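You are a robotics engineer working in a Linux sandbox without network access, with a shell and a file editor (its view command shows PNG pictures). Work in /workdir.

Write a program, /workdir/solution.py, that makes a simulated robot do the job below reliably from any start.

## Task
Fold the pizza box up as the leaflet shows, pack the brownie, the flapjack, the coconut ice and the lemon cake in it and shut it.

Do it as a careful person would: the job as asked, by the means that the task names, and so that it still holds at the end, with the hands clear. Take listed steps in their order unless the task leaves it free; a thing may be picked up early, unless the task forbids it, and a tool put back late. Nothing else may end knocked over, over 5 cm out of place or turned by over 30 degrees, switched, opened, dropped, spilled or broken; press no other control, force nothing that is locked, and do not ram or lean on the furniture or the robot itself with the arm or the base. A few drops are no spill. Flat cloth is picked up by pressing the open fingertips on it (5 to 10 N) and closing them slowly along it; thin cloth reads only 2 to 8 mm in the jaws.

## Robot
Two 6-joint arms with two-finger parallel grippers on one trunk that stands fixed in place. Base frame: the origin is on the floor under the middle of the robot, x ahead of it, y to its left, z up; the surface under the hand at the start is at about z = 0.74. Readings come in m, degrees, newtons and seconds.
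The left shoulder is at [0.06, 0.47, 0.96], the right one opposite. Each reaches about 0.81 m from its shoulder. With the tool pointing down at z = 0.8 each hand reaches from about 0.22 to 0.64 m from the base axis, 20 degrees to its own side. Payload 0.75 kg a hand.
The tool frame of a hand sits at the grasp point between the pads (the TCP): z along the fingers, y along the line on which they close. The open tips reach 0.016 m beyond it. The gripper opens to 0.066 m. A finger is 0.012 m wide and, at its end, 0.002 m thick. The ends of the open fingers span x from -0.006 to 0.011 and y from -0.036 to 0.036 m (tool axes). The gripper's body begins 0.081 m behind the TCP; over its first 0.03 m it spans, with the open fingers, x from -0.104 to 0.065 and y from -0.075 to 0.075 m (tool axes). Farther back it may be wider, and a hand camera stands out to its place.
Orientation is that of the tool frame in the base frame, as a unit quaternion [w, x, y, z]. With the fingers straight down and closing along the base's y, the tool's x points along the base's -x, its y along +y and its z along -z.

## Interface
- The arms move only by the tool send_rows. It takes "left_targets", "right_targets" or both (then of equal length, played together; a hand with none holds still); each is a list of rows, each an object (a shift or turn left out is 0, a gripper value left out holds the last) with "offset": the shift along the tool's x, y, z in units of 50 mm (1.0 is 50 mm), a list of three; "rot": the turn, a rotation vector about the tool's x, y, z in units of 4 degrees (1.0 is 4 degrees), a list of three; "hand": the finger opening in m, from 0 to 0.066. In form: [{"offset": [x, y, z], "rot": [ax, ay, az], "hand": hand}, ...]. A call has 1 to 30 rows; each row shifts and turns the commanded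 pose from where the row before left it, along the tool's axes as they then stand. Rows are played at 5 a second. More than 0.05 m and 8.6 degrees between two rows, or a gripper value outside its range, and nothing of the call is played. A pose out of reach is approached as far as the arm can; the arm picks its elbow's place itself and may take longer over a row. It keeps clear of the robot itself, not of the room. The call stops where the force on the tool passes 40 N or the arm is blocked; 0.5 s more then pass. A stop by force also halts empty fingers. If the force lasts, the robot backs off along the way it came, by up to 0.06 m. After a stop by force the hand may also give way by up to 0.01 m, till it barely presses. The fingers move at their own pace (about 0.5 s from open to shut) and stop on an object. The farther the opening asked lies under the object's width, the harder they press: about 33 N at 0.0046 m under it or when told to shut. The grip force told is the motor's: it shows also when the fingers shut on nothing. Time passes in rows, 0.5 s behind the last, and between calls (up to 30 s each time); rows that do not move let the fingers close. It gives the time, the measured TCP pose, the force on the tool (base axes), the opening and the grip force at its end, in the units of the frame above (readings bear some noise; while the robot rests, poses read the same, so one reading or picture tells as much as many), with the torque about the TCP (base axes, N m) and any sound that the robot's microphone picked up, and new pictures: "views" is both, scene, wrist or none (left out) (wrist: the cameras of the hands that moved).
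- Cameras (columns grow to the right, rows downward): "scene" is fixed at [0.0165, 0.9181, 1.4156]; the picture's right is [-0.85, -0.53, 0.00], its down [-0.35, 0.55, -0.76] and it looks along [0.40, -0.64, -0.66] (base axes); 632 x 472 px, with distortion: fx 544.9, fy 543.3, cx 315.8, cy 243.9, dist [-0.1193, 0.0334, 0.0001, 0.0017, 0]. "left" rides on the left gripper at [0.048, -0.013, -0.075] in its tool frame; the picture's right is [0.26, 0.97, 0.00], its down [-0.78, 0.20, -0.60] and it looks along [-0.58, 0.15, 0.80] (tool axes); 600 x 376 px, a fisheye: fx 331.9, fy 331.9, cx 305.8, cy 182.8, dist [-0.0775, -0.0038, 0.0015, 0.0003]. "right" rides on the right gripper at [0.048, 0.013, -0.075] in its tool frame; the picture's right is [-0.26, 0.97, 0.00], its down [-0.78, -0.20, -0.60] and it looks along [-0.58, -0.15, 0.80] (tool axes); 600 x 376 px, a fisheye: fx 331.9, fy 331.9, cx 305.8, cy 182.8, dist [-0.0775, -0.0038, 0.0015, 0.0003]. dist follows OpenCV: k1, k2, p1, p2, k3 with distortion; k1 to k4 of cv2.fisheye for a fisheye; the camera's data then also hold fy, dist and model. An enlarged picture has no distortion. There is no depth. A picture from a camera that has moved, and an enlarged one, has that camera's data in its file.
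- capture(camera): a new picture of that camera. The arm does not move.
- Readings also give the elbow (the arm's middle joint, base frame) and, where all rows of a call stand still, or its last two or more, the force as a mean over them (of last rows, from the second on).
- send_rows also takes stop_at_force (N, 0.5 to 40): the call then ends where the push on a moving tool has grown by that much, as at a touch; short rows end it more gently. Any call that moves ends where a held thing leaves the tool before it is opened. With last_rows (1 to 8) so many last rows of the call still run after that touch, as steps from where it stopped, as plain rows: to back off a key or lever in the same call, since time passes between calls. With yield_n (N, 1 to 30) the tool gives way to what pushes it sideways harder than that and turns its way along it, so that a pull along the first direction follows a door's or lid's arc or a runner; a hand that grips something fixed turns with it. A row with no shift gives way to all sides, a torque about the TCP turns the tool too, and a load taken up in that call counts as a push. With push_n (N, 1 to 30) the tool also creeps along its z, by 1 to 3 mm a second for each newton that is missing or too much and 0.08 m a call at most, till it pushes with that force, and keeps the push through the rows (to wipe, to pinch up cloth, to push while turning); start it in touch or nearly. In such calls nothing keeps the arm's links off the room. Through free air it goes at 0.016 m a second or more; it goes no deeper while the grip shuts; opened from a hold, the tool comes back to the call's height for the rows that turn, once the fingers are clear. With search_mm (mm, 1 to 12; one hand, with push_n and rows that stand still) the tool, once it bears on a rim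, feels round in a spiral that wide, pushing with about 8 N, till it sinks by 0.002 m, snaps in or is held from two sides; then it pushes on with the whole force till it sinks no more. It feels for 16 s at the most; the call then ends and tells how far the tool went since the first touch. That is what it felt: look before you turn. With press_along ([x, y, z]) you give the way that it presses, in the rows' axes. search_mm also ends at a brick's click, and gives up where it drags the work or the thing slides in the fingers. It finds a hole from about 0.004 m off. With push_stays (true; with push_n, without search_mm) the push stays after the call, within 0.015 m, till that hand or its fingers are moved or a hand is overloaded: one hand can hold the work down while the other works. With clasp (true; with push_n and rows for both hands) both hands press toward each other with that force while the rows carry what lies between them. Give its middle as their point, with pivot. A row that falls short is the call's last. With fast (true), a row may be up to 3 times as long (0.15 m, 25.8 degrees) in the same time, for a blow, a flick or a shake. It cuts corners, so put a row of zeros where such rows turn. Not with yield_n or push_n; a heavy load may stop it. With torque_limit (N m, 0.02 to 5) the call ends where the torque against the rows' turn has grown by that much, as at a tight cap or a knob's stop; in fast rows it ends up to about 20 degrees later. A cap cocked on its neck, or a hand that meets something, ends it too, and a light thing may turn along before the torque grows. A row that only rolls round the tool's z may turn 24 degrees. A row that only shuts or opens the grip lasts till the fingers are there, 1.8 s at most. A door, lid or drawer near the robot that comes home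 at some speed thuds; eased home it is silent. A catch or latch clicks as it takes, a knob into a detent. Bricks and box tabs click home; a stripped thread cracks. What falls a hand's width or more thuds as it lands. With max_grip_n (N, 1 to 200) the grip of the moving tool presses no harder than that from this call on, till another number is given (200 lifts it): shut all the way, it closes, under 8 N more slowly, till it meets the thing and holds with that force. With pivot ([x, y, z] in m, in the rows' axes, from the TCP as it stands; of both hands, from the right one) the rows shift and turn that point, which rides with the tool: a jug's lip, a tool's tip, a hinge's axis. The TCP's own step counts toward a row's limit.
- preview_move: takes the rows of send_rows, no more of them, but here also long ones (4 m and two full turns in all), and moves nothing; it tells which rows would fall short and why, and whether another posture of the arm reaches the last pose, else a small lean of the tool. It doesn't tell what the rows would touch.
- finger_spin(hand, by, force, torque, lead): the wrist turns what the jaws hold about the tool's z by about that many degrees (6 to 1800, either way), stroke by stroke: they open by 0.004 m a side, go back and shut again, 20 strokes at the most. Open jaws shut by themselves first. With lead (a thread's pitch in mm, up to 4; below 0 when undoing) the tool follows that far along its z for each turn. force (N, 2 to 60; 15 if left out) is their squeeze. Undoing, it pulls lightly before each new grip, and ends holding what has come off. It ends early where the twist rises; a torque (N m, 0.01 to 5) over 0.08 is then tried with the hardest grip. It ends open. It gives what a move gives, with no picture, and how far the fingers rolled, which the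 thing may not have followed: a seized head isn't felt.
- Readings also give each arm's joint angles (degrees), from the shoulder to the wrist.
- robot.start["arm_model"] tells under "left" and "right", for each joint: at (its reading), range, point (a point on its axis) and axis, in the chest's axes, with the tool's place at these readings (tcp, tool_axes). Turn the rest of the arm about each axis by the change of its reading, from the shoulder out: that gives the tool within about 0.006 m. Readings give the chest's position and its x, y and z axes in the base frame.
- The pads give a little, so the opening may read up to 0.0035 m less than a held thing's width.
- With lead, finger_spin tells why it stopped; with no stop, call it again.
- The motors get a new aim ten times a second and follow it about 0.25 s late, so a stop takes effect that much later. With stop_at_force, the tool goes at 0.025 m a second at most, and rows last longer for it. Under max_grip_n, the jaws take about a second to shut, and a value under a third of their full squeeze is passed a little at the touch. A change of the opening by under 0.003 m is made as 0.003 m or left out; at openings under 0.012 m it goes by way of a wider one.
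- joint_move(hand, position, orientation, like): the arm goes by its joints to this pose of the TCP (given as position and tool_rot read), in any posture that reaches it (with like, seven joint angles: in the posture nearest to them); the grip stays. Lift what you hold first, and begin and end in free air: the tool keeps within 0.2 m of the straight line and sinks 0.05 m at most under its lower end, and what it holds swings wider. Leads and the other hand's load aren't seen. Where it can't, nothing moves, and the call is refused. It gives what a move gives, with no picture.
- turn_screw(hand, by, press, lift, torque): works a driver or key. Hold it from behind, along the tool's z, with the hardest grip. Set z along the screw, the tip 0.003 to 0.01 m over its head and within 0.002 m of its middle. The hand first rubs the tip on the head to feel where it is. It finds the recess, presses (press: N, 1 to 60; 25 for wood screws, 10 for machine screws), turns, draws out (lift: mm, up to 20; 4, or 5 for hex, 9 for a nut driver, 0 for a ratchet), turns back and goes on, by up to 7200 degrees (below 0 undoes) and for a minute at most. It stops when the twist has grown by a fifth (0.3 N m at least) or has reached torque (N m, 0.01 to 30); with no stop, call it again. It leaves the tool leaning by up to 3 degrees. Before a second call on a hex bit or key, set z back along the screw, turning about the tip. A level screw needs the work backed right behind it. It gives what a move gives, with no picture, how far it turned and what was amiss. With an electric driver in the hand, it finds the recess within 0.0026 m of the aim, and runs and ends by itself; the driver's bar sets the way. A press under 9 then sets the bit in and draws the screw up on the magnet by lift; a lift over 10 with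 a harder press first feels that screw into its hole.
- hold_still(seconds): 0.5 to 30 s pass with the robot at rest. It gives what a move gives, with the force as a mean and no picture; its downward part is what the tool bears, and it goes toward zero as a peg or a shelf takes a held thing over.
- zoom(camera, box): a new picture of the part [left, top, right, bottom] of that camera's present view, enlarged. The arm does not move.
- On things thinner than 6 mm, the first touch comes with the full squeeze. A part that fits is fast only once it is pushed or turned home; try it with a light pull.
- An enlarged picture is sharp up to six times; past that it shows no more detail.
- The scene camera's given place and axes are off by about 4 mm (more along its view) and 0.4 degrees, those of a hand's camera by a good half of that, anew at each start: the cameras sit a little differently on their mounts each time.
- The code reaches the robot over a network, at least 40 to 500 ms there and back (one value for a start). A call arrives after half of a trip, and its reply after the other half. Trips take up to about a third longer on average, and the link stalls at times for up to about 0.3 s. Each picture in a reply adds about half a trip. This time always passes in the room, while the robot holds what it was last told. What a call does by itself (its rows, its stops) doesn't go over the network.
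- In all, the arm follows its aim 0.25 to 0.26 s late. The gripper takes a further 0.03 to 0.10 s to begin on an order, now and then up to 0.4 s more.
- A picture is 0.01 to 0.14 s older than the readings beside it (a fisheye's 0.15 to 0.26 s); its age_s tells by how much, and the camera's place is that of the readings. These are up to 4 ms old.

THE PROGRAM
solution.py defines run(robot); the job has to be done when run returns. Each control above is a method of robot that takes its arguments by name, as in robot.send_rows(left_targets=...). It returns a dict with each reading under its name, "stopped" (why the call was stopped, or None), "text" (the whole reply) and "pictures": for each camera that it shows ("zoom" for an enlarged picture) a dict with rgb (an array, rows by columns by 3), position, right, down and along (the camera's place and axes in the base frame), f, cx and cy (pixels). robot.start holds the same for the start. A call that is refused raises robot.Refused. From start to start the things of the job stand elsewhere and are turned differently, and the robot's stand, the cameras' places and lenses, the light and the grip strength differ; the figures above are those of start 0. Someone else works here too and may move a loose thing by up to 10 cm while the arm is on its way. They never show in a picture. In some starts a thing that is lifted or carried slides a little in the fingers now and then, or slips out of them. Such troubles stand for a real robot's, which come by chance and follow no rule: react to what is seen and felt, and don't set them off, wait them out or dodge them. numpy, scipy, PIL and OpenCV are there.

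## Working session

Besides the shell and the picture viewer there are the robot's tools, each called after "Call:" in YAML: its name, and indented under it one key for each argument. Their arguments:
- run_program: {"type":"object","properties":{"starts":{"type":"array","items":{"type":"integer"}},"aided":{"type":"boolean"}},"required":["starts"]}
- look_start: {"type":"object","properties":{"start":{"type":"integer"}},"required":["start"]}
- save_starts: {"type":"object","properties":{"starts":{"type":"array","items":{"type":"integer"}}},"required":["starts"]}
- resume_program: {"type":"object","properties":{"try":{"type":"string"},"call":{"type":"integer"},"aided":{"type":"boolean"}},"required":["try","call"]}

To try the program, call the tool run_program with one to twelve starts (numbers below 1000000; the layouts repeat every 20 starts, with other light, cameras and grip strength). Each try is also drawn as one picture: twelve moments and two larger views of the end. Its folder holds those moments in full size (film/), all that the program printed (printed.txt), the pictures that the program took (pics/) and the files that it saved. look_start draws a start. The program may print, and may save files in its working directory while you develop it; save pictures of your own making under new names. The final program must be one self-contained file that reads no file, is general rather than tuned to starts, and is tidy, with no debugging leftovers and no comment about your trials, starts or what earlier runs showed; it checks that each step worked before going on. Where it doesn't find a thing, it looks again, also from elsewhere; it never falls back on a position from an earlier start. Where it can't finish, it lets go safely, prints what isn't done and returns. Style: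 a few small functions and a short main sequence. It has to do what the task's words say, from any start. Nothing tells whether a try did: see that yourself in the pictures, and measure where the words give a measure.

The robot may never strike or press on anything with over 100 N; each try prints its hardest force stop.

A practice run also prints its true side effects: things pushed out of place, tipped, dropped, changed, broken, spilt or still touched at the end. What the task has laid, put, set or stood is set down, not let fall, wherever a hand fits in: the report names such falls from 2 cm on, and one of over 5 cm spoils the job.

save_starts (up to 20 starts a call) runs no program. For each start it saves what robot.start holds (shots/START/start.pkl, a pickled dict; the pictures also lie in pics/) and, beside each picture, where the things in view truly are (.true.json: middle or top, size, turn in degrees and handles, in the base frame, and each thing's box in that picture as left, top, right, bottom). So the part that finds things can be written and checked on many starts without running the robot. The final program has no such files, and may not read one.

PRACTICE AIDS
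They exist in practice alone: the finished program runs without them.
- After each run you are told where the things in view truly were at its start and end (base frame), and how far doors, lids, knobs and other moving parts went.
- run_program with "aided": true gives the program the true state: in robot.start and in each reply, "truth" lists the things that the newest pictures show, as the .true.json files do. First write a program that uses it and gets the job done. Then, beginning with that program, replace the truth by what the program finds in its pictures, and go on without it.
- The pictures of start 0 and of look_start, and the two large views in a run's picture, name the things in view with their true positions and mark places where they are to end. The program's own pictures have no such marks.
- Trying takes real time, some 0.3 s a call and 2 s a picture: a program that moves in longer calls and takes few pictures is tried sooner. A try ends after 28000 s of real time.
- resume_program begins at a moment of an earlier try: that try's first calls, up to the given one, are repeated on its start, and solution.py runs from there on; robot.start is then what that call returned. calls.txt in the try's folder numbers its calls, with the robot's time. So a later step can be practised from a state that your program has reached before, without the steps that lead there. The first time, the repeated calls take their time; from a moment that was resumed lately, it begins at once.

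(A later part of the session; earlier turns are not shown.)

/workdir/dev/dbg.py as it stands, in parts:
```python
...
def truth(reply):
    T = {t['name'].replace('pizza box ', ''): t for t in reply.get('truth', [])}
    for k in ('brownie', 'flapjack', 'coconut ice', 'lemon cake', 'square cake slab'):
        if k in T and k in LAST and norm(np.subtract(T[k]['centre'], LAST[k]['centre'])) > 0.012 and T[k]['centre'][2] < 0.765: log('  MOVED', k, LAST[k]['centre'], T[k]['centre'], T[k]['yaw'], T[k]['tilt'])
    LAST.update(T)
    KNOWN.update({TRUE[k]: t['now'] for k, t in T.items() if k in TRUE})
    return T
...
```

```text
truly, at the end (base frame, m): pizza box middle [0.321, 0.076, 0.741], turned -9.0 degrees; pizza box inside top [0.321, 0.077, 0.743], turned -9.0 degrees; pizza box left back ear middle [0.277, 0.172, 0.767], turned to 89.5 degrees (shut 90.0, open 0.0); pizza box back wall middle [0.335, 0.167, 0.767], turned to 87.6 degrees (shut 90.0, open 0.0); feeding bottle middle [0.49, -0.63, 0.793], turned -90.0 degrees; pizza box lid middle [0.322, 0.083, 0.791], turned to 93.5 degrees (shut 90.0, open 0.0); pizza box left lid wing middle [0.24, 0.093, 0.771], turned to 87.9 degrees (shut 90.0, open 0.0); pizza box left side middle [0.235, 0.089, 0.767], turned to 89.4 degrees (shut 90.0, open 0.0); leaflet middle [0.655, 0.358, 0.873], turned -94.0 degrees; feeding bottle middle [0.49, -0.72, 0.793], turned -110.0 degrees; pizza box wall top middle [0.307, -0.012, 0.793], turned to 77.5 degrees (shut 90.0, open 0.0); pizza box right lid wing middle [0.403, 0.067, 0.771], turned to 87.9 degrees (shut 90.0, open 0.0); pizza box front wall middle [0.307, -0.015, 0.767], turned to 89.6 degrees (shut 90.0, open 0.0); pizza box right side middle [0.407,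 0.063, 0.767], turned to 89.4 degrees (shut 90.0, open 0.0); pizza box inner wall middle [0.308, -0.008, 0.769], turned to 101.5 degrees (shut 90.0, open 0.0)
truly, parts that move: pizza box front wall turns from 90 (shut) to 0 (open) degrees: -0 at the start, -2.5 to 94.6 on the way, 89.6 at the end; pizza box left side turns from 90 (shut) to 0 (open) degrees: 0 at the start, 0 to 137.4 on the way, 89.4 at the end; pizza box right side turns from 90 (shut) to 0 (open) degrees: 0 at the start, 0 to 135.9 on the way, 89.4 at the end; pizza box wall top turns from 90 (shut) to 0 (open) degrees: -0 at the start, -6.3 to 79.9 on the way, 77.5 at the end; pizza box left front ear turns from 90 (shut) to 0 (open) degrees: -0 at the start, -5.7 to 141.8 on the way, 89.6 at the end; pizza box back wall turns from 90 (shut) to 0 (open) degrees: -0 at the start, -1.7 to 90.7 on the way, 87.6 at the end; pizza box inner wall turns from 90 (shut) to 0 (open) degrees: 0 at the start, -0.1 to 152.8 on the way, 101.5 at the end; pizza box right front ear turns from 90 (shut) to 0 (open) degrees: -0 at the start, -3.4 to 141.6 on the way, 89.6 at the end

start 16: the program ran to its end; ended at 1691 s after 1059 calls; force stops 1, the hardest at 40 N; side effects: none; picture: runs/066_start16/film.png
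truly, at the start (base frame, m): pizza box middle [0.255, 0.065, 0.741], turned -6.0 degrees; brownie middle [0.355, -0.319, 0.759], turned -131.0 degrees; pizza box inside top [0.255, 0.067, 0.743], turned -6.0 degrees; flapjack middle [0.411, -0.254, 0.759], turned -130.0 degrees; coconut ice middle [0.279, -0.254, 0.759], turned -127.0 degrees; lemon cake middle [0.336, -0.188, 0.759], turned -131.0 degrees; pizza box right side middle [0.366, 0.053, 0.741], turned to 0.0 degrees (shut 90.0, open 0.0); pizza box right front ear middle [0.354, -0.063, 0.741], turned to -0.0 degrees (shut 90.0, open 0.0); pizza box front wall middle [0.242, -0.051, 0.741], turned to -0.0 degrees (shut 90.0, open 0.0); pizza box right back ear middle [0.379, 0.169, 0.741], turned to 0.0 degrees (shut 90.0, open 0.0); pizza box wall top middle [0.239, -0.08, 0.741], turned to -0.0 degrees (shut 90.0, open 0.0); pizza box inner wall middle [0.236, -0.108, 0.741], turned to 0.0 degrees (shut 90.0, open 0.0); pizza box back wall middle [0.267, 0.182, 0.741], turned to -0.0 degrees (shut 90.0, open 0.0); pizza box left side middle [0.143, 0.078, 0.741], turned to -0.0 degrees (shut 90.0, open 0.0); square cake slab middle [0.345, -0.254, 0.744], turned -131.0 degrees; pizza box left back ear middle [0.156, 0.194, 0.741], turned to 0.0 degrees (shut 90.0, open 0.0)
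truly, at the end (base frame, m): pizza box middle [0.429, 0.024, 0.743], turned 9.0 degrees; brownie middle [0.355, -0.319, 0.759], turned -131.0 degrees; pizza box inside top [0.429, 0.026, 0.744], turned 9.0 degrees; flapjack middle [0.411, -0.254, 0.759], turned -130.0 degrees; coconut ice middle [0.279, -0.254, 0.759], turned -127.0 degrees; lemon cake middle [0.336, -0.188, 0.759], turned -131.0 degrees; square cake slab middle [0.345, -0.254, 0.744], turned -131.0 degrees; pizza box lid flap middle [0.377, 0.346, 0.759], turned to 58.0 degrees (shut 90.0, open 0.0); pizza box left lid wing middle [0.309, 0.24, 0.761], turned to 84.9 degrees (shut 90.0, open 0.0); pizza box lid middle [0.392, 0.25, 0.742], turned to 2.2 degrees (shut 90.0, open 0.0); pizza box right lid wing middle [0.472, 0.267, 0.761], turned to 91.1 degrees (shut 90.0, open 0.0); pizza box wall top middle [0.45, -0.104, 0.781], turned to 9.1 degrees (shut 90.0, open 0.0); leaflet middle [0.606, 0.265, 0.873], turned -85.0 degrees; pizza box inner wall middle [0.447, -0.085, 0.797], turned to 92.1 degrees (shut 90.0, open 0.0); feeding bottle middle [0.44, -0.73, 0.793], turned -90.0 degrees; pizza box left front ear middle [0.386, -0.076, 0.768], turned to 84.1 degrees (shut 90.0, open 0.0)
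truly, parts that move: pizza box right side turns from 90 (shut) to 0 (open) degrees: 0 at the start, 0 to 137.9 on the way, 81.8 at the end; pizza box right front ear turns from 90 (shut) to 0 (open) degrees: -0 at the start, -6.7 to 141.9 on the way, 80.6 at the end; pizza box front wall turns from 90 (shut) to 0 (open) degrees: -0 at the start, -2.5 to 88.9 on the way, 46.2 at the end; pizza box right back ear turns from 90 (shut) to 0 (open) degrees: 0 at the start, -6.7 to 163.4 on the way, 96.9 at the end; pizza box wall top turns from 90 (shut) to 0 (open) degrees: -0 at the start, -0.3 to 20.9 on the way, 9.1 at the end; pizza box inner wall turns from 90 (shut) to 0 (open) degrees: 0 at the start, -0.1 to 154.7 on the way, 92.1 at the end; pizza box back wall turns from 90 (shut) to 0 (open) degrees: -0 at the start, -19.9 to 0.7 on the way, -2.9 at the end; pizza box left side turns from 90 (shut) to 0 (open) degrees: -0 at the start, -0 to 147.2 on the way, 87.2 at the end

start 17: the program ran to its end; ended at 1497 s after 859 calls; force stops 1, the hardest at 40 N; side effects: none; picture: runs/066_start17/film.png
truly, at the start (base frame, m): pizza box middle [0.356, 0.141, 0.741], turned 31.0 degrees; brownie middle [0.446, -0.279, 0.759], turned -128.0 degrees; pizza box inside top [0.355, 0.142, 0.743], turned 31.0 degrees; flapjack middle [0.499, -0.211, 0.759], turned -127.0 degrees; coconut ice middle [0.367, -0.218, 0.759], turned -125.0 degrees; lemon cake middle [0.42, -0.15, 0.759], turned -128.0 degrees; pizza box front wall middle [0.416, 0.04, 0.741], turned to -0.0 degrees (shut 90.0, open 0.0); pizza box left side middle [0.259, 0.083, 0.741], turned to 0.0 degrees (shut 90.0, open 0.0); pizza box left front ear middle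 [0.32, -0.018, 0.741], turned to -0.0 degrees (shut 90.0, open 0.0); pizza box wall top middle [0.43, 0.015, 0.741], turned to -0.0 degrees (shut 90.0, open 0.0); pizza box inner wall middle [0.445, -0.009, 0.741], turned to -0.0 degrees (shut 90.0, open 0.0); pizza box right side middle [0.452, 0.198, 0.741], turned to 0.0 degrees (shut 90.0, open 0.0); square cake slab middle [0.433, -0.214, 0.744], turned -128.0 degrees; pizza box right front ear middle [0.512, 0.097, 0.741], turned to -0.0 degrees (shut 90.0, open 0.0); pizza box back wall middle [0.296, 0.241, 0.741], turned to -0.0 degrees (shut 90.0, open 0.0); pizza box left back ear middle [0.2, 0.183, 0.741], turned to 0.0 degrees (shut 90.0, open 0.0)
truly, at the end (base frame, m): pizza box middle [0.358, 0.205, 0.741], turned 34.0 degrees; brownie middle [0.447, -0.28, 0.759], turned -129.0 degrees; pizza box inside top [0.357, 0.206, 0.743], turned 34.0 degrees; flapjack middle [0.5, -0.212, 0.759], turned -127.0 degrees; coconut ice middle [0.368, -0.218, 0.759], turned -125.0 degrees; lemon cake middle [0.421, -0.15, 0.759], turned -128.0 degrees; pizza box right back ear middle [0.361, 0.309, 0.77], turned to 96.9 degrees (shut 90.0, open 0.0); pizza box lid middle [0.229, 0.394, 0.741], turned to -0.0 degrees (shut 90.0, open 0.0); pizza box right lid wing middle [0.312, 0.454, 0.742], turned to 0.2 degrees (shut 90.0, open 0.0); pizza box back wall middle [0.292, 0.302, 0.741], turned to -0.0 degrees (shut 90.0, open 0.0); pizza box left back ear middle [0.259, 0.24, 0.77], turned to 96.9 degrees (shut 90.0, open 0.0); pizza box lid flap middle [0.169, 0.483, 0.742], turned to 0.8 degrees (shut 90.0, open 0.0); pizza box left lid wing middle [0.143, 0.34, 0.742], turned to 0.2 degrees (shut 90.0,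 open 0.0); square cake slab middle [0.434, -0.215, 0.744], turned -128.0 degrees; pizza box right side middle [0.432, 0.255, 0.767], turned to 82.7 degrees (shut 90.0, open 0.0); pizza box left side middle [0.284, 0.154, 0.767], turned to 82.8 degrees (shut 90.0, open 0.0)
truly, parts that move: pizza box front wall turns from 90 (shut) to 0 (open) degrees: -0 at the start, -1.7 to 88.9 on the way, 47.8 at the end; pizza box left side turns from 90 (shut) to 0 (open) degrees: 0 at the start, 0 to 137.7 on the way, 82.8 at the end; pizza box left front ear turns from 90 (shut) to 0 (open) degrees: -0 at the start, -6 to 141.6 on the way, 80.7 at the end; pizza box wall top turns from 90 (shut) to 0 (open) degrees: -0 at the start, -2.6 to 13.7 on the way, 0.9 at the end; pizza box inner wall turns from 90 (shut) to 0 (open) degrees: -0 at the start, -1 to 143.8 on the way, 67.3 at the end; pizza box right side turns from 90 (shut) to 0 (open) degrees: 0 at the start, 0 to 140.1 on the way, 82.7 at the end; pizza box right front ear turns from 90 (shut) to 0 (open) degrees: -0 at the start, -11.5 to 141.8 on the way, 81.2 at the end; pizza box back wall turns from 90 (shut) to 0 (open) degrees: -0 at the start, -3.8 to 0.4 on the way, -0 at the end

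start 19: the program ran to its end; ended at 1565 s after 917 calls; force stops 1, the hardest at 40 N; side effects: none; picture: runs/066_start19/film.png
truly, at the start (base frame, m): pizza box middle [0.308, 0.185, 0.741], turned 0.0 degrees; brownie middle [0.427, -0.08, 0.759], turned 60.0 degrees; pizza box inside top [0.308, 0.187, 0.743], turned 0.0 degrees; flapjack middle [0.385, -0.155, 0.759], turned 62.0 degrees; coconut ice middle [0.514, -0.129, 0.759], turned 64.0 degrees; lemon cake middle [0.472, -0.204, 0.759], turned 61.0 degrees; pizza box front wall middle [0.308, 0.068, 0.741], turned to -0.0 degrees (shut 90.0, open 0.0); pizza box wall top middle [0.308, 0.039, 0.741], turned to -0.0 degrees (shut 90.0, open 0.0); pizza box right front ear middle [0.42, 0.068, 0.741], turned to -0.0 degrees (shut 90.0, open 0.0); pizza box inner wall middle [0.308, 0.01, 0.741], turned to 0.0 degrees (shut 90.0, open 0.0); pizza box right side middle [0.42, 0.185, 0.741], turned to 0.0 degrees (shut 90.0, open 0.0); pizza box left front ear middle [0.196, 0.067, 0.741], turned to -0.0 degrees (shut 90.0, open 0.0); pizza box left side middle [0.196, 0.185, 0.741], turned to 0.0 degrees (shut 90.0, open 0.0); pizza box back wall middle [0.308, 0.302, 0.741], turned to -0.0 degrees (shut 90.0, open 0.0); pizza box right back ear middle [0.42, 0.302, 0.741], turned to 0.0 degrees (shut 90.0, open 0.0); pizza box left back ear middle [0.196, 0.302, 0.741], turned to 0.0 degrees (shut 90.0, open 0.0)
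truly, at the end (base frame, m): pizza box middle [0.391, 0.152, 0.742], turned -3.0 degrees; brownie middle [0.427, -0.081, 0.759], turned 60.0 degrees; pizza box inside top [0.392, 0.154, 0.743], turned -3.0 degrees; flapjack middle [0.385, -0.156, 0.759], turned 62.0 degrees; coconut ice middle [0.514, -0.129, 0.759], turned 64.0 degrees; lemon cake middle [0.472, -0.204, 0.759], turned 61.0 degrees; pizza box left lid wing middle [0.321, 0.388, 0.761], turned to 90.4 degrees (shut 90.0, open 0.0); pizza box lid flap middle [0.408, 0.478, 0.76], turned to 59.5 degrees (shut 90.0, open 0.0); pizza box lid middle [0.403, 0.381, 0.741], turned to 0.0 degrees (shut 90.0, open 0.0); pizza box left back ear middle [0.334, 0.24, 0.771], turned to 96.3 degrees (shut 90.0, open 0.0); pizza box right lid wing middle [0.486, 0.38, 0.761], turned to 86.6 degrees (shut 90.0, open 0.0); pizza box back wall middle [0.397, 0.269, 0.742], turned to -0.0 degrees (shut 90.0, open 0.0); pizza box right back ear middle [0.457, 0.234, 0.77], turned to 96.8 degrees (shut 90.0, open 0.0); pizza box left side middle [0.301, 0.157, 0.767], turned to 81.7 degrees (shut 90.0, open 0.0); feeding bottle middle [0.44, -0.68, 0.793], turned -90.0 degrees; square cake slab middle [0.45, -0.142, 0.744], turned 61.0 degrees
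truly, parts that move: pizza box front wall turns from 90 (shut) to 0 (open) degrees: -0 at the start, -2.2 to 95.8 on the way, 47 at the end; pizza box wall top turns from 90 (shut) to 0 (open) degrees: -0 at the start, -2.6 to 12.8 on the way, 0.8 at the end; pizza box right front ear turns from 90 (shut) to 0 (open) degrees: -0 at the start, -10.8 to 141.1 on the way, 80.8 at the end; pizza box inner wall turns from 90 (shut) to 0 (open) degrees: 0 at the start, 0 to 155.3 on the way, 67.4 at the end; pizza box right side turns from 90 (shut) to 0 (open) degrees: 0 at the start, 0 to 139.8 on the way, 83 at the end; pizza box left front ear turns from 90 (shut) to 0 (open) degrees: -0 at the start, -5.5 to 142.8 on the way, 81.7 at the end; pizza box left side turns from 90 (shut) to 0 (open) degrees: 0 at the start, 0 to 137.3 on the way, 81.7 at the end; pizza box back wall turns from 90 (shut) to 0 (open) degrees: -0 at the start, -2 to 0.2 on the way, -0 at the end
```

```bash
cd /workdir; cp -r dev /tmp/dev_v7; ./sum.sh 4 6 14 0 | cut -c1-900
```

```text
#0
 survey: [0.7 1.1 0.5] cakes 0.65 2,0 3,2 4,2 3,2 @64
 sides: | [404,283,-12] r7 r19 FS=3 r24 FS=6 r61 FS=28 r128 FS=83 | r13 r20 NS=4 r59 NS=29 r151 NS=77 r140 @306
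 ears: | nb=98 | fb=98(-7) | nf=81 | ff=80 @399
 front: | r23 r18 r18 r23 > [365,198,0] r23 r23 r18 r37 [386,219,-10] I=8 r59 I=29 r132 I=81 | r33 F=8(+5) r61 F=22(+4) r91 F=52 I=74 @742
 lock_front: > [354,169,32] F=90 T=58 I=121 NS=89 nf=90(-4) ff=90 click, click T=78(+4) I=101 @784
 lid: | r2 r15 fw=3 ff=90(-8) r22 fw=7 T=78(-9) r48 [372,180,37] fw=24(-5) > [386,117,-8] r157 UNSEEN923(158,42) fw=86 T=78(-49) NS=90(-10) ff=90(-16) UNSEEN929(151,67) T=78(-31) nf=90(-11) UNSEEN935(186,44) nb=96(+24) UNSEEN941(160,45) F=90(+11) ff=90(-8) TROUBLE Trouble('the box is not to be seen clearly')
#4
 survey: [ 6.7 -7.1 -1.6] cakes 0.45 -2,-9 1,-9 0,-8 3,-9 @64
 sides: | [412,158,-8] r19 r34 FS=11 r66 FS=24 STOPslip r89 FS=48 STOPslip r125 STOPslip FS=81 | r13 r40 NS=16 r77 NS=37 r130 STOPslip NS=81(-4) @284
 ears: | nb=98 | fb=99(-7) | nf=81 | > [358,180,1] ff=80 @387
 front: | r30 r37 I=7 r59 I=27 r131 I=81 | r33 F=8(+6) r44 F=16 r51 r24 F=26(-6) r91 F=50 @590
 lock_front: > [357,175,25] F=90 T=49(+10) I=124(-4) NS=89 nf=90(-4) FS=89 ff=90 click, click T=79(+4) I=100 @632
 lid: | r8 r15 ff=90(-9) r22 T=79(-9) r45 [369,181,32] nf=90(-10) fw=19 r154 STOP44 fw=87 | ff=90(-15) > [371,148,-6] r8 r45 nw=22(-5) r97 nw=46 r162 nw=87 | r15 fl=3 r50 [403,127,-1] fl=20 r112 fl=57(-4) @946
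 raise_lid: > [352,179,-7] B=38 @991
 pack: T=78(-16) > [337,24,2] T=78(-30) cake brow seen 1012 531,-267,19,6 e-3,-14,-1 MOVED brownie [0.37, 0.064, 0.82] [0.37, 0.066, 0.759] -178.0 3 cake brow seen 1025 373,56,14,2 e3,-9,0 T=78(-36) cake flap seen 1036 612,-251,19,8 e-7,-8,0 cake flap seen 1039 612,-251,19,8 e-7,-8,0 MOVED flapjack [0.302, 0.066, 0.819] [0.303, 0.066, 0.756] -88.0 1 cake flap seen 1051 305,59,14,2 e2,-5,0 cake coco seen 1061 522,-166,19,9 e0,-12,-1 MOVED coconut ice [0.369, 0.002, 0.818] [0.371, 0.002, 0.756] -178.0 0 cake coco seen 1073 371,-6,14,2 e2,-8,0 cake lemo seen 1086 601,-151,19,6 e-6,-8,-1 cake lemo seen 1090 601,-151,19,6 e-6,-8,-1 MOVED lemon cake [0.304, 0.003, 0.82] [0.303, 0.005, 0.756] -88.0 1 cake lemo seen 1102 305,9,14,6 e2,4,4 @1102
 shut_lid: e-4,5,1 T=78(-44) B=91 lid=68 T=77(-37) lid=93(+21) fl=87(-42) nb=90(+8) fb=90(+13) @1138
#6
 survey: [-0.8 -1.9 -0.1] cakes 0.71 -2,-2 -4,-2 -4,-1 -2,-1 @64
 sides: | [290,121,-19] r13 r20 FS=3 r42 FS=13 r71 FS=29 r135 FS=82 | > [400,177,1] r19 r40 NS=17 r79 NS=32 r130 NS=82 @298
 ears: | nb=98(-12) | fb=98 | nf=80 | ff=80 @388
 front: | STOPslip r23 r23 r23 STOP40 r18 [431,207,-9] r37 I=6 > [345,188,0] r58 STOPslip I=26 r129 I=82 | r33 F=8(+6) r62 STOPslip F=22(+4) r96 F=54 @652
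 lock_front: > [353,174,32] F=90 T=58 I=120 nf=90(-4) ff=90 click, click e6,-3,-1 T=78(+5) I=101 NS=89 FS=89 @692
 lid: | r15 r45 fw=22(-5) T=78(-8) ff=90(-8) > [396,134,1] r159 fw=84 | r37 nw=16(-5) r86 nw=45 ff=90(-14) r160 nw=88 | r15 r48 [418,120,6] fl=18 r106 fl=53 @928
 raise_lid: > [369,188,0] T=77(-15) B=38 @970
 pack: T=77(-28) nf=90(-10) > [282,35,0] cake brow seen 991 412,-92,19,24 e-2,2,0 MOVED brownie [0.318, 0.067, 0.823] [0.318, 0.066, 0.758] 0.0 0 cake brow seen 1003 317,66,14,2 e-1,1,2 T=77(-35) cake flap seen 1014 334,-130,19,26 e-2,0,0 MOVED flapjack [0.248, 0.066, 0.824] [0.247, 0.061, 0.755] 90.0 1 cake flap seen 1026 245,61,14,2 e-2,0,2 cake coco seen 1036 453,-183,19,28 e-3,2,0 MOVED coconut ice [0.318, 0.003, 0.819] [0.318, 0.001, 0.755] 0.0 0 cake coco seen 1048 317,5,14,87 e-1,4,-3 cake lemo seen 1058 375,-219,19,26 e-3,2,0 MOVED lemon cake [0.252, 0.004, 0.818] [0.252, 0.004, 0.754] 90.0 0 cake lemo seen 1071 250,4,14,2 e-3,0,2 @1071
 shut_lid: e3,-5,0 B=91(-6) lid=67(+6) MOVED brownie [0.318, 0.066, 0.754] [0.319, 0.079, 0.754] 1.0 0 MOVED flapjack [0.246, 0.064, 0.754] [0.247, 0.077, 0.754] 91.0 0 MOVED coconut ice [0.318, 0.001, 0.754] [0.319, 0.014, 0.754] 0.0 0 MOVED lemon cake [0.253, 0.004, 0.754] [0.253, 0.017, 0.754] 90.0 0 MOVED brownie [0.322, 0.073, 0.754] [0.327, 0.061, 0.754] 0.0 0 MOVED flapjack [0.25, 0.071, 0.754] [0.255, 0.06, 0.754] 90.0 0 MOVED coconut ice [0.322, 0.008, 0.754] [0.326, -0.005, 0.754] -1.0 0 MOVED lemon cake [0.257, 0.011, 0.754] [0.261, -0.001, 0.754] 89.0 0 e6,1,0 lid=92 fl=88 @1108
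#14
 survey: [2.1 0.1 0.7] cakes 0.64 4,2 5,-1 6,2 5,1 @63
 sides: | [380,279,8] r13 r19 [358,273,11] r20 FS=4 r28 STOPslip FS=8 r61 STOPslip FS=32 STOPslip STOPslip r126 FS=80 | > [404,227,0] r19 NS=3 r59 NS=27 r143 STOPslip NS=82 @306
 ears: | nb=98(-4) | fb=98(-6) | nf=81 | ff=81 @396
 front: | r30 I=4 > [344,185,-1] r40 [351,202,-3] I=15 r66 STOPslip I=41 r145 I=86 | r49 F=15(-4) r67 F=27 r98 F=54 I=70 NS=74 @576
 lock_front: > [352,171,23] NS=82 F=84(+7) T=-3(+62) I=27(+93) NS=80(+8) nf=88 FS=77(+11) ff=88 GUARD613 UNSEEN621(15,87) [373,200,10] F=54 T=-1(+21) I=49(+35) nf=81 ff=81 > [354,169,23] STOPslip F=90 T=60 I=120 NS=88 nf=90(-4) FS=88 ff=90 click, click T=78(+4) I=101 @671
 lid: | r15 fw=4 r15 T=78(-9) fw=8 r68 fw=32 STOPslip r137 fw=87 | > UNSEEN780(89,84) [404,158,-8] T=78(-52) I=101(+23) ff=90(-9) r45 nw=21(-4) nf=90(-11) nb=96(-11) ff=90(-19) UNSEEN815(173,33) I=101(+33) STOPslip r159 nw=82 nb=96(-17) r157 | I=101(+27) r47 [414,140,-6] fl=14(+5) nb=96(-23) r86 I=101(+21) fl=49 r112 fl=60(-4) nb=96(-29) @937
 raise_lid: > [347,177,-1] nb=96(-35) T=78(-46) B=38 @979
 pack: I=101(+15) ff=90(-10) > [319,76,-9] T=78(-39) nb=96(-41) cake brow seen 999 573,-64,19,72 e-1,-5,2 cake brow seen 1003 572,-65,19,72 e-2,-6,2 MOVED brownie [0.355, 0.11, 0.82] [0.355, 0.109, 0.755] -8.0 0 cake brow UNSEEN 1016 357,103,14,-8 e1,-7,0 cake brow UNSEEN 1019 465,19,16,0 e109,-91,8 cake brow seen 1022 359,112,14,82 e3,2,0 cake flap seen 1033 493,-32,19,72 e0,-3,1 MOVED flapjack [0.291, 0.117, 0.824] [0.288, 0.118, 0.759] -8.0 0 cake flap seen 1047 290,117,14,82 e2,-1,0 cake coco seen 1057 543,-154,19,74 e3,-1,0 MOVED coconut ice [0.346, 0.046, 0.822] [0.345, 0.047, 0.759] -8.0 1 cake coco seen 1070 349,48,14,82 e4,0,0 nb=96(-47) cake lemo seen 1082 467,-124,19,72 e8,-1,2 MOVED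 lemon cake [0.28, 0.055, 0.818] [0.279, 0.053, 0.754] -98.0 1 cake lemo seen 1094 283,54,14,80 e4,1,-2 @1094
 shut_lid: T=78(-49) e10,-2,0 B=91 lid=66(+6) lid=92(-7) fl=87 nb=90(-74) fb=90(+11) fl=87(-16) e5,-4,0 T=78(-42) fl=86(-43) nb=90(-86) @1160
```

```bash
cd /workdir; sed -i "s/KNOWN.update({TRUE\[k\]: t\['now'\] for k, t in T.items() if k in TRUE})/KNOWN.update({TRUE[k]: t['now'] for k, t in T.items() if k in TRUE and 'now' in t})/" dev/dbg.py; E=fold_lid ./sum.sh 2 5 8 10 11 16 17 19 | grep -v "^ survey\|^ ears: | nb=98[^>]*$" | cut -c1-800
```

```text
#2
 sides: | [401,159,-8] r13 r19 r19 FS=4 r42 FS=13 r67 FS=34 r137 FS=76 | r19 r40 NS=16 r80 NS=31 r145 NS=82 nf=-6(+6) nb=-6(+6) @308
 front: | > [347,208,0] r37 I=6 r58 [358,225,-4] I=24 r129 I=78 r169 T=7(-7) I=92(+6) | r33 F=9 r60 F=20 r94 F=52 I=75 @563
 lock_front: > [347,179,32] [337,204,32] e22,-21,-1 F=53(+33) T=7(+23) FS=69(+11) ff=74(+8) e26,-26,-1 F=45(+42) ff=67(+17) e27,-27,-1 I=75(+8) UNSEEN638(6,102) F=46(+9) T=7(+13) FS=63(+19) e1,-5,-1 STOPslip [351,239,26] e20,-24,-1 F=53(+34) T=7(+23) FS=72(+9) ff=76(+7) TROUBLE Trouble('the inner wall is not locked') TROUBLE Trouble('the near wing panel is not folded')
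#5
 sides: | [361,290,-7] r13 r19 FS=4 r28 FS=7 r62 STOPslip FS=31 r137 FS=83 | > [394,208,0] r19 NS=3 r41 NS=18 r81 STOPslip NS=32 r147 NS=83 nf=-6(+6) nb=-6(+6) @304
 ears: | nb=98(-5) | fb=98(-6) | > [340,236,0] nf=80 | ff=80 @406
 front: | r23 r23 r18 r24 r39 I=8 r43 r58 I=24 r131 I=79 r170 T=8(-8) I=92(+6) | r33 STOP40 F=10 r60 F=20 r93 F=52(+4) I=75 @691
 lock_front: > [349,175,32] STOPslip [339,202,30] e18,-26,-1 F=47(+38) T=6(+21) I=84(+7) UNSEEN740(1,108) [313,248,32] F=14(+41) T=8(+12) I=92(-8) UNSEEN743(10,191) e5,-7,-1 F=14(+33) T=8(+26) I=92(+14) NS=83(+12) nf=80(+10) > [352,188,32] e8,-8,0 T=8(+32) I=92(+20) [337,247,32] e20,-30,-1 F=14(+53) T=5(+41) I=78 nb=97(-11) [326,277,31] e20,-35,-1 T=6(+30) > UNSEEN796(15,99) [331,211,32] UNSEEN799(48,148) e28,-46,0 F=14(+66) T=6(+42) I=76(+33) UNSEEN817(6,103) [324,225,31] F=14(+41) T=6(+14) T=6(-10) I=78(+9) nb=97(-17) TROUBLE Trouble('the inner wall is not locked')
#8
 sides: | [421,142,13] r19 r19 FS=3 r41 FS=15 r79 FS=28 r136 STOPslip FS=83 | r25 NS=4 r59 NS=25 r92 NS=43 STOPslip r135 STOPslip STOPslip NS=83 nf=-12(+12) nb=-12(+12) @292
 ears: | nb=98(-6) | fb=98(-6) | nf=81 | > [353,163,-1] ff=80 @390
 front: | r37 I=6 r58 STOPslip [378,173,-9] I=28 r130 I=80 r167 T=6(-6) I=92(+5) | r49 F=15(-8) r67 F=26 r97 e-5,1,-1 F=52 I=75(+4) @549
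 lock_front: > [362,173,23] STOPslip UNSEEN578(14,114) [360,189,24] F=71(+19) T=3(+56) I=41(+79) FS=73(+15) F=52 T=4(+30) I=65(+40) [371,231,14] e16,-30,0 F=52(+37) T=6(+20) I=65(+10) ff=73(+11) > [352,203,23] e23,-26,0 [368,184,22] F=81(+8) T=2(+57) I=24(+96) nf=88 FS=65(+24) ff=85 STOP41 [358,204,26] e15,-28,0 F=43(+39) T=6(+30) I=66(+21) nf=81 FS=75(+4) ff=71(+11) [371,185,26] F=82(+7) T=2(+57) I=23(+97) NS=80(+8) nf=88 FS=70(+19) ff=86 STOP42 STOPslip UNSEEN682(64,41) F=52 T=5(+15) I=54(+30) nf=81 FS=72(+10) ff=79 F=52(-15) F=52(-9) T=16(+7) I=65(-5) FS=83 TROUBLE Trouble('the inner wall is not locked')
#10
 sides: | [377,117,21] r7 [360,111,21] STOP40 r-1 [341,110,20] r19 r13 [309,90,25] r13 r7 [281,77,25] r7 r19 [251,60,27] room-2,-6 r13 room-2,-7 r13 room-2,-11 r7 room-5,-15 r13 [224,51,27] TROUBLE Trouble('the far side panel is not folded') TROUBLE Trouble('the far wing panel is not folded')
#11
 sides: | [268,173,6] r25 FS=7 r62 STOPslip FS=29 room-5,10 >pull [304,168,20] r139 FS=79 | > [403,158,0] r19 NS=3 r42 NS=17 > r81 NS=32 r139 STOPslip STOPslip NS=84 nf=-8(+8) nb=-8(+8) @265
 ears: | nb=98(-6) | > [367,171,-1] fb=98(-5) | nf=81 | ff=81 @363
 front: | r30 I=3 r56 [382,191,-7] I=23 r134 I=81 | r49 F=15(-6) r64 F=26 r94 F=53 I=66(+6) @507
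 lock_front: > UNSEEN520(7,43) [355,171,31] F=90 T=60 I=120 nf=90(-4) FS=88(-4) ff=90 click, click T=79(+4) I=100 @553 TROUBLE KeyError('now') Traceback (most recent call last):
#16
 sides: | [255,65,-6] room-3,10 r19 room-5,3 r20 FS=3 room-9,1 r43 FS=15 room-19,-9 >pull [286,81,-12] e-1,-5,0 r66 STOPslip e-2,-5,0 FS=34(-4) r130 FS=82 | > [399,107,15] r25 e0,-5,0 NS=3 r40 e0,-6,1 NS=15 > [400,107,15] r67 NS=32 STOPslip STOPslip r124 UNSEEN324(79,45) NS=87(-22) nf=-12(+12) nb=-12(+12) UNSEEN327(57,108) UNSEEN330(71,71) e2,-6,0 @336
 ears: | nb=98(-6) | > [363,162,8] fb=98 | nf=81 | nb=98(+11) ff=81 @431
 front: | r30 UNSEEN462(85,16) fb=98(-8) r39 I=10(+4) r62 I=28 nf=81(-9) r129 I=79 r172 T=9(-9) I=92(+7) | nf=81(-16) r49 F=20(-5) STOP40 r85 F=41 I=76(+5) nf=81(-22) @614
 lock_front: > [351,137,31] e10,-18,0 F=41(+29) T=8(+38) I=76(+11) > UNSEEN641(42,19) [321,177,31] UNSEEN644(32,82) e16,-26,1 F=41(+36) T=8(+44) nf=84(-14) [334,185,31] e19,-28,0 F=48(+37) T=9(+19) I=75(+18) > [317,186,31] e19,-29,0 nb=97(-8) e20,-33,0 F=40(+48) I=75(+9) ff=72(+13) UNSEEN702(3,109) [358,199,28] F=48(+7) T=9(+11) ff=81 I=75(+24) nb=97(-14) > [345,141,31] T=9(+22) I=75(+38) B=-3 [339,164,33] T=10(+13) I=93(-10) TROUBLE Trouble('the inner wall is not locked')
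#17
 sides: | [356,141,31] r19 r19 [339,122,36] r19 r19 [316,98,38] r19 r33 [296,77,42] FS=6 r62 STOPslip FS=24 r154 FS=75 r139 FS=84 | > [400,159,1] r13 r40 NS=16 r78 NS=30 r146 NS=83 nf=-3 nb=-3 @382
 ears: | nb=98(-5) | fb=98(-6) | nf=81 | > [354,163,0] nb=98(+13) ff=81 @481
 front: | r23 r23 r18 r37 STOPslip [372,174,-7] I=7 r59 I=27 r129 I=80 | r33 F=10 r58 F=20 r25 r93 F=49 I=65(+6) @714
 lock_front: > [366,171,31] e12,-17,0 F=48(+14) T=1(+28) I=65(+23) > [346,194,24] e11,-22,-1 F=47(+23) T=1(+47) e2,-5,0 F=75(+15) T=-2(+61) I=40(+80) FS=77(+12) STOP40 UNSEEN772(24,82) [367,201,15] F=49(+6) T=-1(+21) I=63(+21) UNSEEN775(18,185) e10,-25,0 I=63(+36) fb=97(-13) [394,220,14] T=1(+30) I=64(+53) > [365,176,32] e7,-14,0 nb=97(-8) [358,196,33] e17,-27,0 F=49(+38) I=80(+10) FS=84 fb=97(-19) e22,-30,0 F=48(+44) T=1(+17) I=67(+31) TROUBLE Trouble('the inner wall is not locked') TROUBLE Trouble('the box is not to be seen clearly')
#19
 sides: | [308,185,0] r19 r41 FS=14 r73 FS=30 r141 STOPslip FS=83 | > [393,176,0] r19 NS=3 r22 NS=8 STOP40 r57 NS=32 r135 NS=82 @277
 front: | r37 STOPslip [425,190,-10] I=5 r57 STOPslip I=23 > [337,190,0] r107 I=54 r158 I=93 | r33 F=11 r44 r68 STOPslip F=31 r96 F=55 I=76 NS=72 FS=76 @559
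 lock_front: > [358,170,31] NS=82 [344,194,32] F=44 T=1(+25) I=94(-21) FS=83 F=55 STOPslip UNSEEN618(12,139) [347,214,31] F=72(+18) T=-1(+60) I=44(+76) NS=79(+9) FS=76(+12) GUARD627 [359,231,18] F=55(-4) T=-1(+33) I=67(+46) > [358,176,32] I=67(+54) [355,203,31] e23,-24,0 F=52(+36) T=1(+25) I=67(+31) [367,220,36] I=67(+52) FS=84 TROUBLE Trouble('the inner wall is not locked')
```

```bash
cd /workdir; for s in 0 4 2 5 8 14 17 19; do echo "== $s"; awk '/--- lock_front/{f=1} f' runs/066_start$s/log.txt | awk '/ room /{f=1} f' | grep -v "^r#" | awk 'NR>=3 && NR<=9' | cut -c1-150 | sed 's/ M[-0-9,]* a[-0-9,]*//; s/^l#[0-9]* //' ; done
```

```text
== 0
@453,71,108 e-1,2,-3 F0,0,0 g54.1/0
@436,99,57 e-1,2,1 F2,-5,5 g57.1/0 I=102 F=71 T=3 nf=98 ff=104
@425,116,48 e2,10,-2 F2,-6,10 g57.1/0 F=90 nf=124 NS=90 ff=132 FS=92 [355,173,32]
@427,113,47 e1,11,-7 F0,0,3 g57.1/0 I=111 F=84 nf=89 NS=84 ff=89 FS=84 [357,168,32]
@425,117,35 e2,16,-8 F-1,1,0 g41.5/10 I=128 F=87 NS=88 FS=88 B=-3 [357,176,31 tilt5]
@427,112,20 e4,13,-2 F3,0,4 g27.2/9 I=133 F=90 T=19 B=-0 [360,174,30]
@427,112,20 e5,12,-3 F4,-3,4 g20.4/15 I=130 T=31 [360,175,30]
== 4
@446,56,108 e-2,1,-5 F-2,2,1 g54.1/0
@432,88,57 e0,1,1 F2,-6,4 g56.9/0 nf=96 F=71 T=3 I=102 ff=106 FS=80 [357,176,25]
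@424,106,48 e6,11,-2 F3,-6,10 g56.9/0 nf=121 F=89 NS=89 ff=132 FS=92 [360,181,26]
@426,102,47 e2,10,-10 F0,-1,3 g56.9/0 nf=89 F=86 I=113 NS=84 ff=89 FS=84 [358,175,25]
@424,107,35 e8,17,-10 F4,-4,0 g42.1/10 F=88 I=126 NS=87 FS=87 B=-4 [362,182,24 tilt5]
@426,102,20 e4,13,-8 F4,-4,0 g31.2/11 F=90 T=12 I=136 [360,176,24 tilt3]
@426,102,20 e4,13,-7 F1,-1,0 g27.8/16 T=19 [358,178,24 tilt6]
== 2
@450,77,108 e-1,0,1 F1,-1,0 g54.1/0
@436,101,57 e0,1,4 F2,-4,5 g57.1/0 I=96 nf=84 NS=81 F=67 ff=100 [346,180,32]
@425,119,48 e-2,6,-2 F1,-5,8 g57.1/0 nf=112 NS=85 F=92 ff=139 FS=92 [347,181,32]
@427,115,47 e-2,7,0 F-5,4,12 g58.4/3 I=100 nf=94 T=8 NS=84 F=82 ff=116 FS=88 [347,180,32]
@425,119,35 e-1,8,10 F-4,1,17 g47.2/12 I=105 nf=89 T=5 F=87 ff=122 FS=92 [351,177,32]
@427,115,47 e-3,7,-11 F-2,2,0 g57.1/1 I=93 nf=82 T=7 F=55 ff=82 FS=77 [340,191,33]
@425,119,35 e-1,12,-9 F1,-2,0 g44.9/12 I=103 NS=82 F=44 [331,210,33]
== 5
@450,71,108 e0,0,-3 F-3,2,-1 g54.0/0
@434,98,57 e1,1,2 F4,-4,6 g56.8/0 T=8 F=68 I=99 nf=89 ff=104 NS=82 [349,176,32]
@424,115,48 e1,5,-1 F3,-7,9 g56.8/0 F=88 nf=114 ff=131 NS=88 FS=92 [349,179,32]
@426,112,47 e0,8,-7 F0,0,3 g56.8/0 F=79 I=111 nf=88 ff=88 FS=88 [349,175,32]
@423,116,35 e2,14,-7 F1,-2,3 g47.2/13 F=51 I=105 nf=82 ff=82 NS=84 FS=84 [338,200,32]
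  STOP 711 stopped in row 4 (left hand): the held thing left the tool; the commanded pose is now the 
@426,111,20 e1,8,-6 F-1,0,-2 g29.8/12 F=47 I=84 nf=80 ff=78 FS=80 [338,206,29]
== 8
@447,62,108 e1,0,-2 F0,-1,1 g54.1/0
@436,89,57 e1,0,2 F3,-5,5 g57.0/0 NS=82 I=100 nf=85 F=68 ff=102 [362,174,23]
@428,108,48 e0,5,-2 F3,-7,9 g56.6/0 NS=84 nf=89 F=88 FS=92 ff=132 [362,175,23]
@429,104,47 e1,8,-11 F1,0,0 g59.8/0 I=93 nf=83 F=52 FS=83 ff=82 [358,187,24]
@427,108,35 e3,13,-11 F2,-2,0 g45.4/13 I=108 nf=81 F=41 ff=80 [350,207,24]
  STOP 569 stopped in row 4 (left hand): the held thing left the tool; the commanded pose is now the 
@430,103,20 e4,9,-3 F2,0,1 g18.9/9 NS=82 I=55 nf=84 T=3 F=63 FS=75 [357,197,23]
== 14
@437,56,108 e-2,0,0 F-1,0,1 g54.0/0
@423,89,57 e0,2,1 F3,-5,4 g56.9/0 F=72 NS=80 nf=86 I=100 ff=106 [351,172,23]
@415,107,48 e1,11,-4 F-1,-1,4 g56.9/0 F=90 NS=84 FS=90 T=4 nf=101 ff=129 [352,173,23]
@416,104,47 e-1,9,-10 F0,0,1 g56.9/0 F=54 NS=82 FS=80 T=1 nf=82 I=87 ff=81 [346,186,24]
@414,108,35 e2,16,-12 F2,-3,0 g26.7/1 T=-1 I=70 [345,212,22 tilt1]
@417,103,20 e7,10,4 F1,-1,9 g16.6/9 F=71 NS=80 FS=77 nf=85 I=49 ff=84 [354,195,22 tilt1]
@417,103,20 e7,9,5 F0,1,7 g5.5/18 F=88 T=-6 nf=89 B=-2 I=23 ff=89 [358,185,22 tilt1]
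== 17
@405,110,125 e-1,1,0 F-2,3,0 g66.0/0
@405,110,125 e0,0,-1 F-2,3,0 g66.0/0
  seen 732 [366,171,31] e15,-19,0 n105,10 F=48(+14) T=1(+28) I=65(+23) NS=83 nf=81 nb=97 FS=80 ff=81 fb=97
  carry 360,174,24
@303,105,110 e0,0,1 F2,-2,-2 g33.8/0
@303,105,80 e-1,1,1 F0,-1,1 g33.8/0
@303,105,30 e-1,0,0 F1,0,0 g33.8/0
== 19
@461,72,108 e1,0,-1 F1,0,1 g54.0/0
@447,94,57 e1,2,4 F3,-4,5 g57.2/1 F=69 ff=97 I=101 nf=85 [358,170,32]
@437,112,48 e0,7,-2 F2,-6,8 g56.9/0 F=92 ff=133 FS=91 nf=106 NS=84 [359,172,32]
@439,108,47 e0,9,-12 F-2,1,0 g56.9/0 F=70 ff=87 I=106 FS=85 nf=86 [359,168,31]
@436,112,35 e3,13,-10 F4,-4,1 g45.7/15 F=52 ff=82 nf=82 NS=82 [346,193,32]
@439,107,20 e3,10,-6 F2,-1,1 g40.7/14 F=43 ff=81 I=110 nf=80 [344,196,32]
@439,107,20 e2,10,-6 F3,-2,-1 g40.3/19
```

```bash
cd /workdir; awk '/--- fold_sides/{f=1} f' runs/066_start10/log.txt | sed -n '6,27p' | cut -c1-130 | sed 's/^l#[0-9]* //'; echo; awk '/--- fold_sides/{f=1} f' runs/066_start17/log.txt | sed -n '9,30p' | cut -c1-130 | sed 's/^l#[0-9]* //' | grep -v share
```

```text
@469,153,125 e-2,-1,-2 F-4,2,0 M1,4 a-1,0 g66.1/0
  seen 69 [377,117,21] e1,-1,0 n120,0 
  room 20 11 [0,0]
@480,156,113 e-1,-1,-2 F-4,2,-1 M1,5 a-1,0 g66.1/0
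@480,156,9 e-1,-3,-1 F-2,2,1 M2,1 a2,1 g66.1/0
@480,156,9 e0,0,-3 F1,-2,-1 M-4,-5 a1,3 g66.1/0
@480,156,9 e0,0,1 F2,-3,-1 M2,-3 a1,2 g66.1/0
@480,156,1 e0,1,1 F-2,-2,17 M27,-41 a1,-1 g65.5/0
@480,156,1 e0,1,1 F-2,0,26 M0,-25 a3,-3 g65.5/0
  share 0.3
@480,156,1 e1,1,1 F-2,-3,30 M-37,120 a6,-6 g66.1/0
  share 1.1
@480,156,1 e1,1,1 F1,2,24 M46,-74 a3,-3 g66.1/0 [377,116,21]
  share -0.0
@480,156,1 e1,1,1 F-2,-1,24 M-35,81 a9,-8 g66.1/0
  share 1.0
@480,156,1 e1,1,1 F1,1,23 M-13,18 a5,-4 g65.5/0
  share 0.7
@478,155,1 e1,1,1 F4,-2,15 M-15,52 a4,-3 g61.0/3 [378,117,21]
@478,155,1 e1,1,1 F5,-1,16 M-20,52 a4,-5 g61.0/3 [377,117,21]
  share 1.1
@477,155,2 e3,2,1 F8,-1,17 M30,-59 a-16,4 g54.2/3 [376,116,21]

@453,194,113 e-1,-2,1 F-3,3,0 M-7,3 a2,2 g66.0/0
@453,194,9 e-1,-1,0 F1,-1,1 M3,3 a0,1 g66.0/0
@453,194,1 e-1,-1,2 F-2,0,21 M20,-13 a0,-3 g65.5/0
@453,194,1 e-1,-1,2 F-1,-4,28 M-52,88 a2,-4 g66.0/0
@453,194,1 e-1,-1,2 F-1,2,29 M65,-81 a0,-3 g66.0/0
@453,194,1 e0,-1,2 F-2,-1,27 M-50,82 a4,-6 g66.0/0
@453,194,1 e0,-1,2 F0,1,23 M27,-21 a1,-4 g66.0/0
@453,194,1 e0,-1,2 F0,-2,24 M-44,78 a6,-7 g66.0/0
@451,193,1 e0,-1,2 F4,2,17 M-16,21 a4,-3 g61.9/7
@451,193,1 e0,-1,2 F5,-1,15 M-14,25 a3,-3 g61.9/7
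@451,193,1 e3,1,2 F6,1,19 M45,-50 a-11,-4 g55.0/2 [355,140,31]
@451,193,1 e3,1,2 F5,1,20 M48,-46 a-10,-3 g55.0/2
@448,191,2 e7,3,2 F6,0,23 M-28,58 a-2,-11 g52.8/12 FS=2
@447,190,3 e7,3,2 F10,4,24 M-13,60 a-10,-4 g52.6/12 [355,139,31]
@447,190,5 e6,3,1 F8,2,25 M-20,71 a-14,0 g52.6/15 FS=7 [354,138,32]
@446,190,7 e5,3,1 F8,4,28 M-21,82 a-25,9 g52.3/15 FS=11 [354,137,33]
```

```bash
cd /workdir; awk '/--- fold_sides/{f=1} f' runs/066_start10/log.txt | sed -n '28,42p' | cut -c1-130 | sed 's/^l#[0-9]* //'; echo; awk '/--- fold_sides/{f=1} f' runs/066_start17/log.txt | sed -n '31,42p' | cut -c1-130 | sed 's/^l#[0-9]* //' | grep -v share
```

```text
@477,155,2 e3,2,1 F7,-1,16 M29,-56 a-16,4 g54.2/3
@474,153,2 e8,4,1 F9,-4,23 M-10,63 a-2,-9 g48.2/0 [374,116,21]
@471,152,3 e5,3,0 F11,3,25 M-6,58 a-15,6 g47.7/12 [369,113,22]
@471,152,5 e4,3,0 F9,2,28 M-7,78 a-21,13 g47.9/12 FS=4 [369,112,22]
@471,152,7 e1,3,-1 F8,2,28 M-1,57 a-37,27 g42.7/0 FS=0
  reached 7 from 0
@469,151,6 e1,3,0 F2,-1,4 M-1,17 a-10,9 g42.1/0 [367,112,22]
@480,156,4 e-4,-2,0 F-3,1,12 M-8,36 a1,5 g66.1/0 [360,111,21]
@480,156,108 e1,4,2 F0,0,-1 M1,0 a-2,-1 g66.1/0
@468,151,125 e-1,-1,1 F3,-3,-1 M-1,-7 a-2,-2 g66.1/0
@468,151,125 e-1,-1,1 F4,-2,0 M2,-3 a-1,-1 g66.1/0
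  seen 93 [360,111,21] e1,-1,0 n114,1 
  room 20 12 [0,0]
@463,150,113 e0,0,2 F3,-2,0 M3,1 a-1,-1 g66.1/0
@463,150,9 e2,0,1 F-2,1,1 M6,1 a0,-1 g66.1/0

@446,189,10 e5,4,1 F9,3,29 M-13,83 a-36,15 g52.1/14 FS=15 [354,136,33]
@445,189,12 e1,3,-1 F9,3,29 M-8,48 a-53,24 g45.1/0 FS=0
  reached 19 from 0
@443,188,10 e3,2,2 F1,1,6 M-5,3 a-18,5 g47.0/0 [352,136,33]
@453,194,4 e0,-2,2 F-2,1,15 M-25,45 a1,-4 g65.8/0 [349,135,32]
@453,194,108 e0,0,0 F0,1,-2 M-1,-4 a3,-1 g65.8/0
@339,126,125 e-1,-1,0 F3,-3,0 M6,-3 a0,-3 g65.8/0
@339,126,125 e-2,0,0 F3,-3,-1 M0,1 a0,-3 g65.8/0
  seen 93 [349,135,32] e4,-2,0 n133,0 
@435,184,125 e-1,0,1 F-2,1,-1 M-1,-1 a1,2 g65.8/0
@435,184,125 e-1,0,1 F-3,2,0 M0,-1 a1,2 g65.8/0
  seen 96 [349,135,32] e4,-2,0 n118,0 
```

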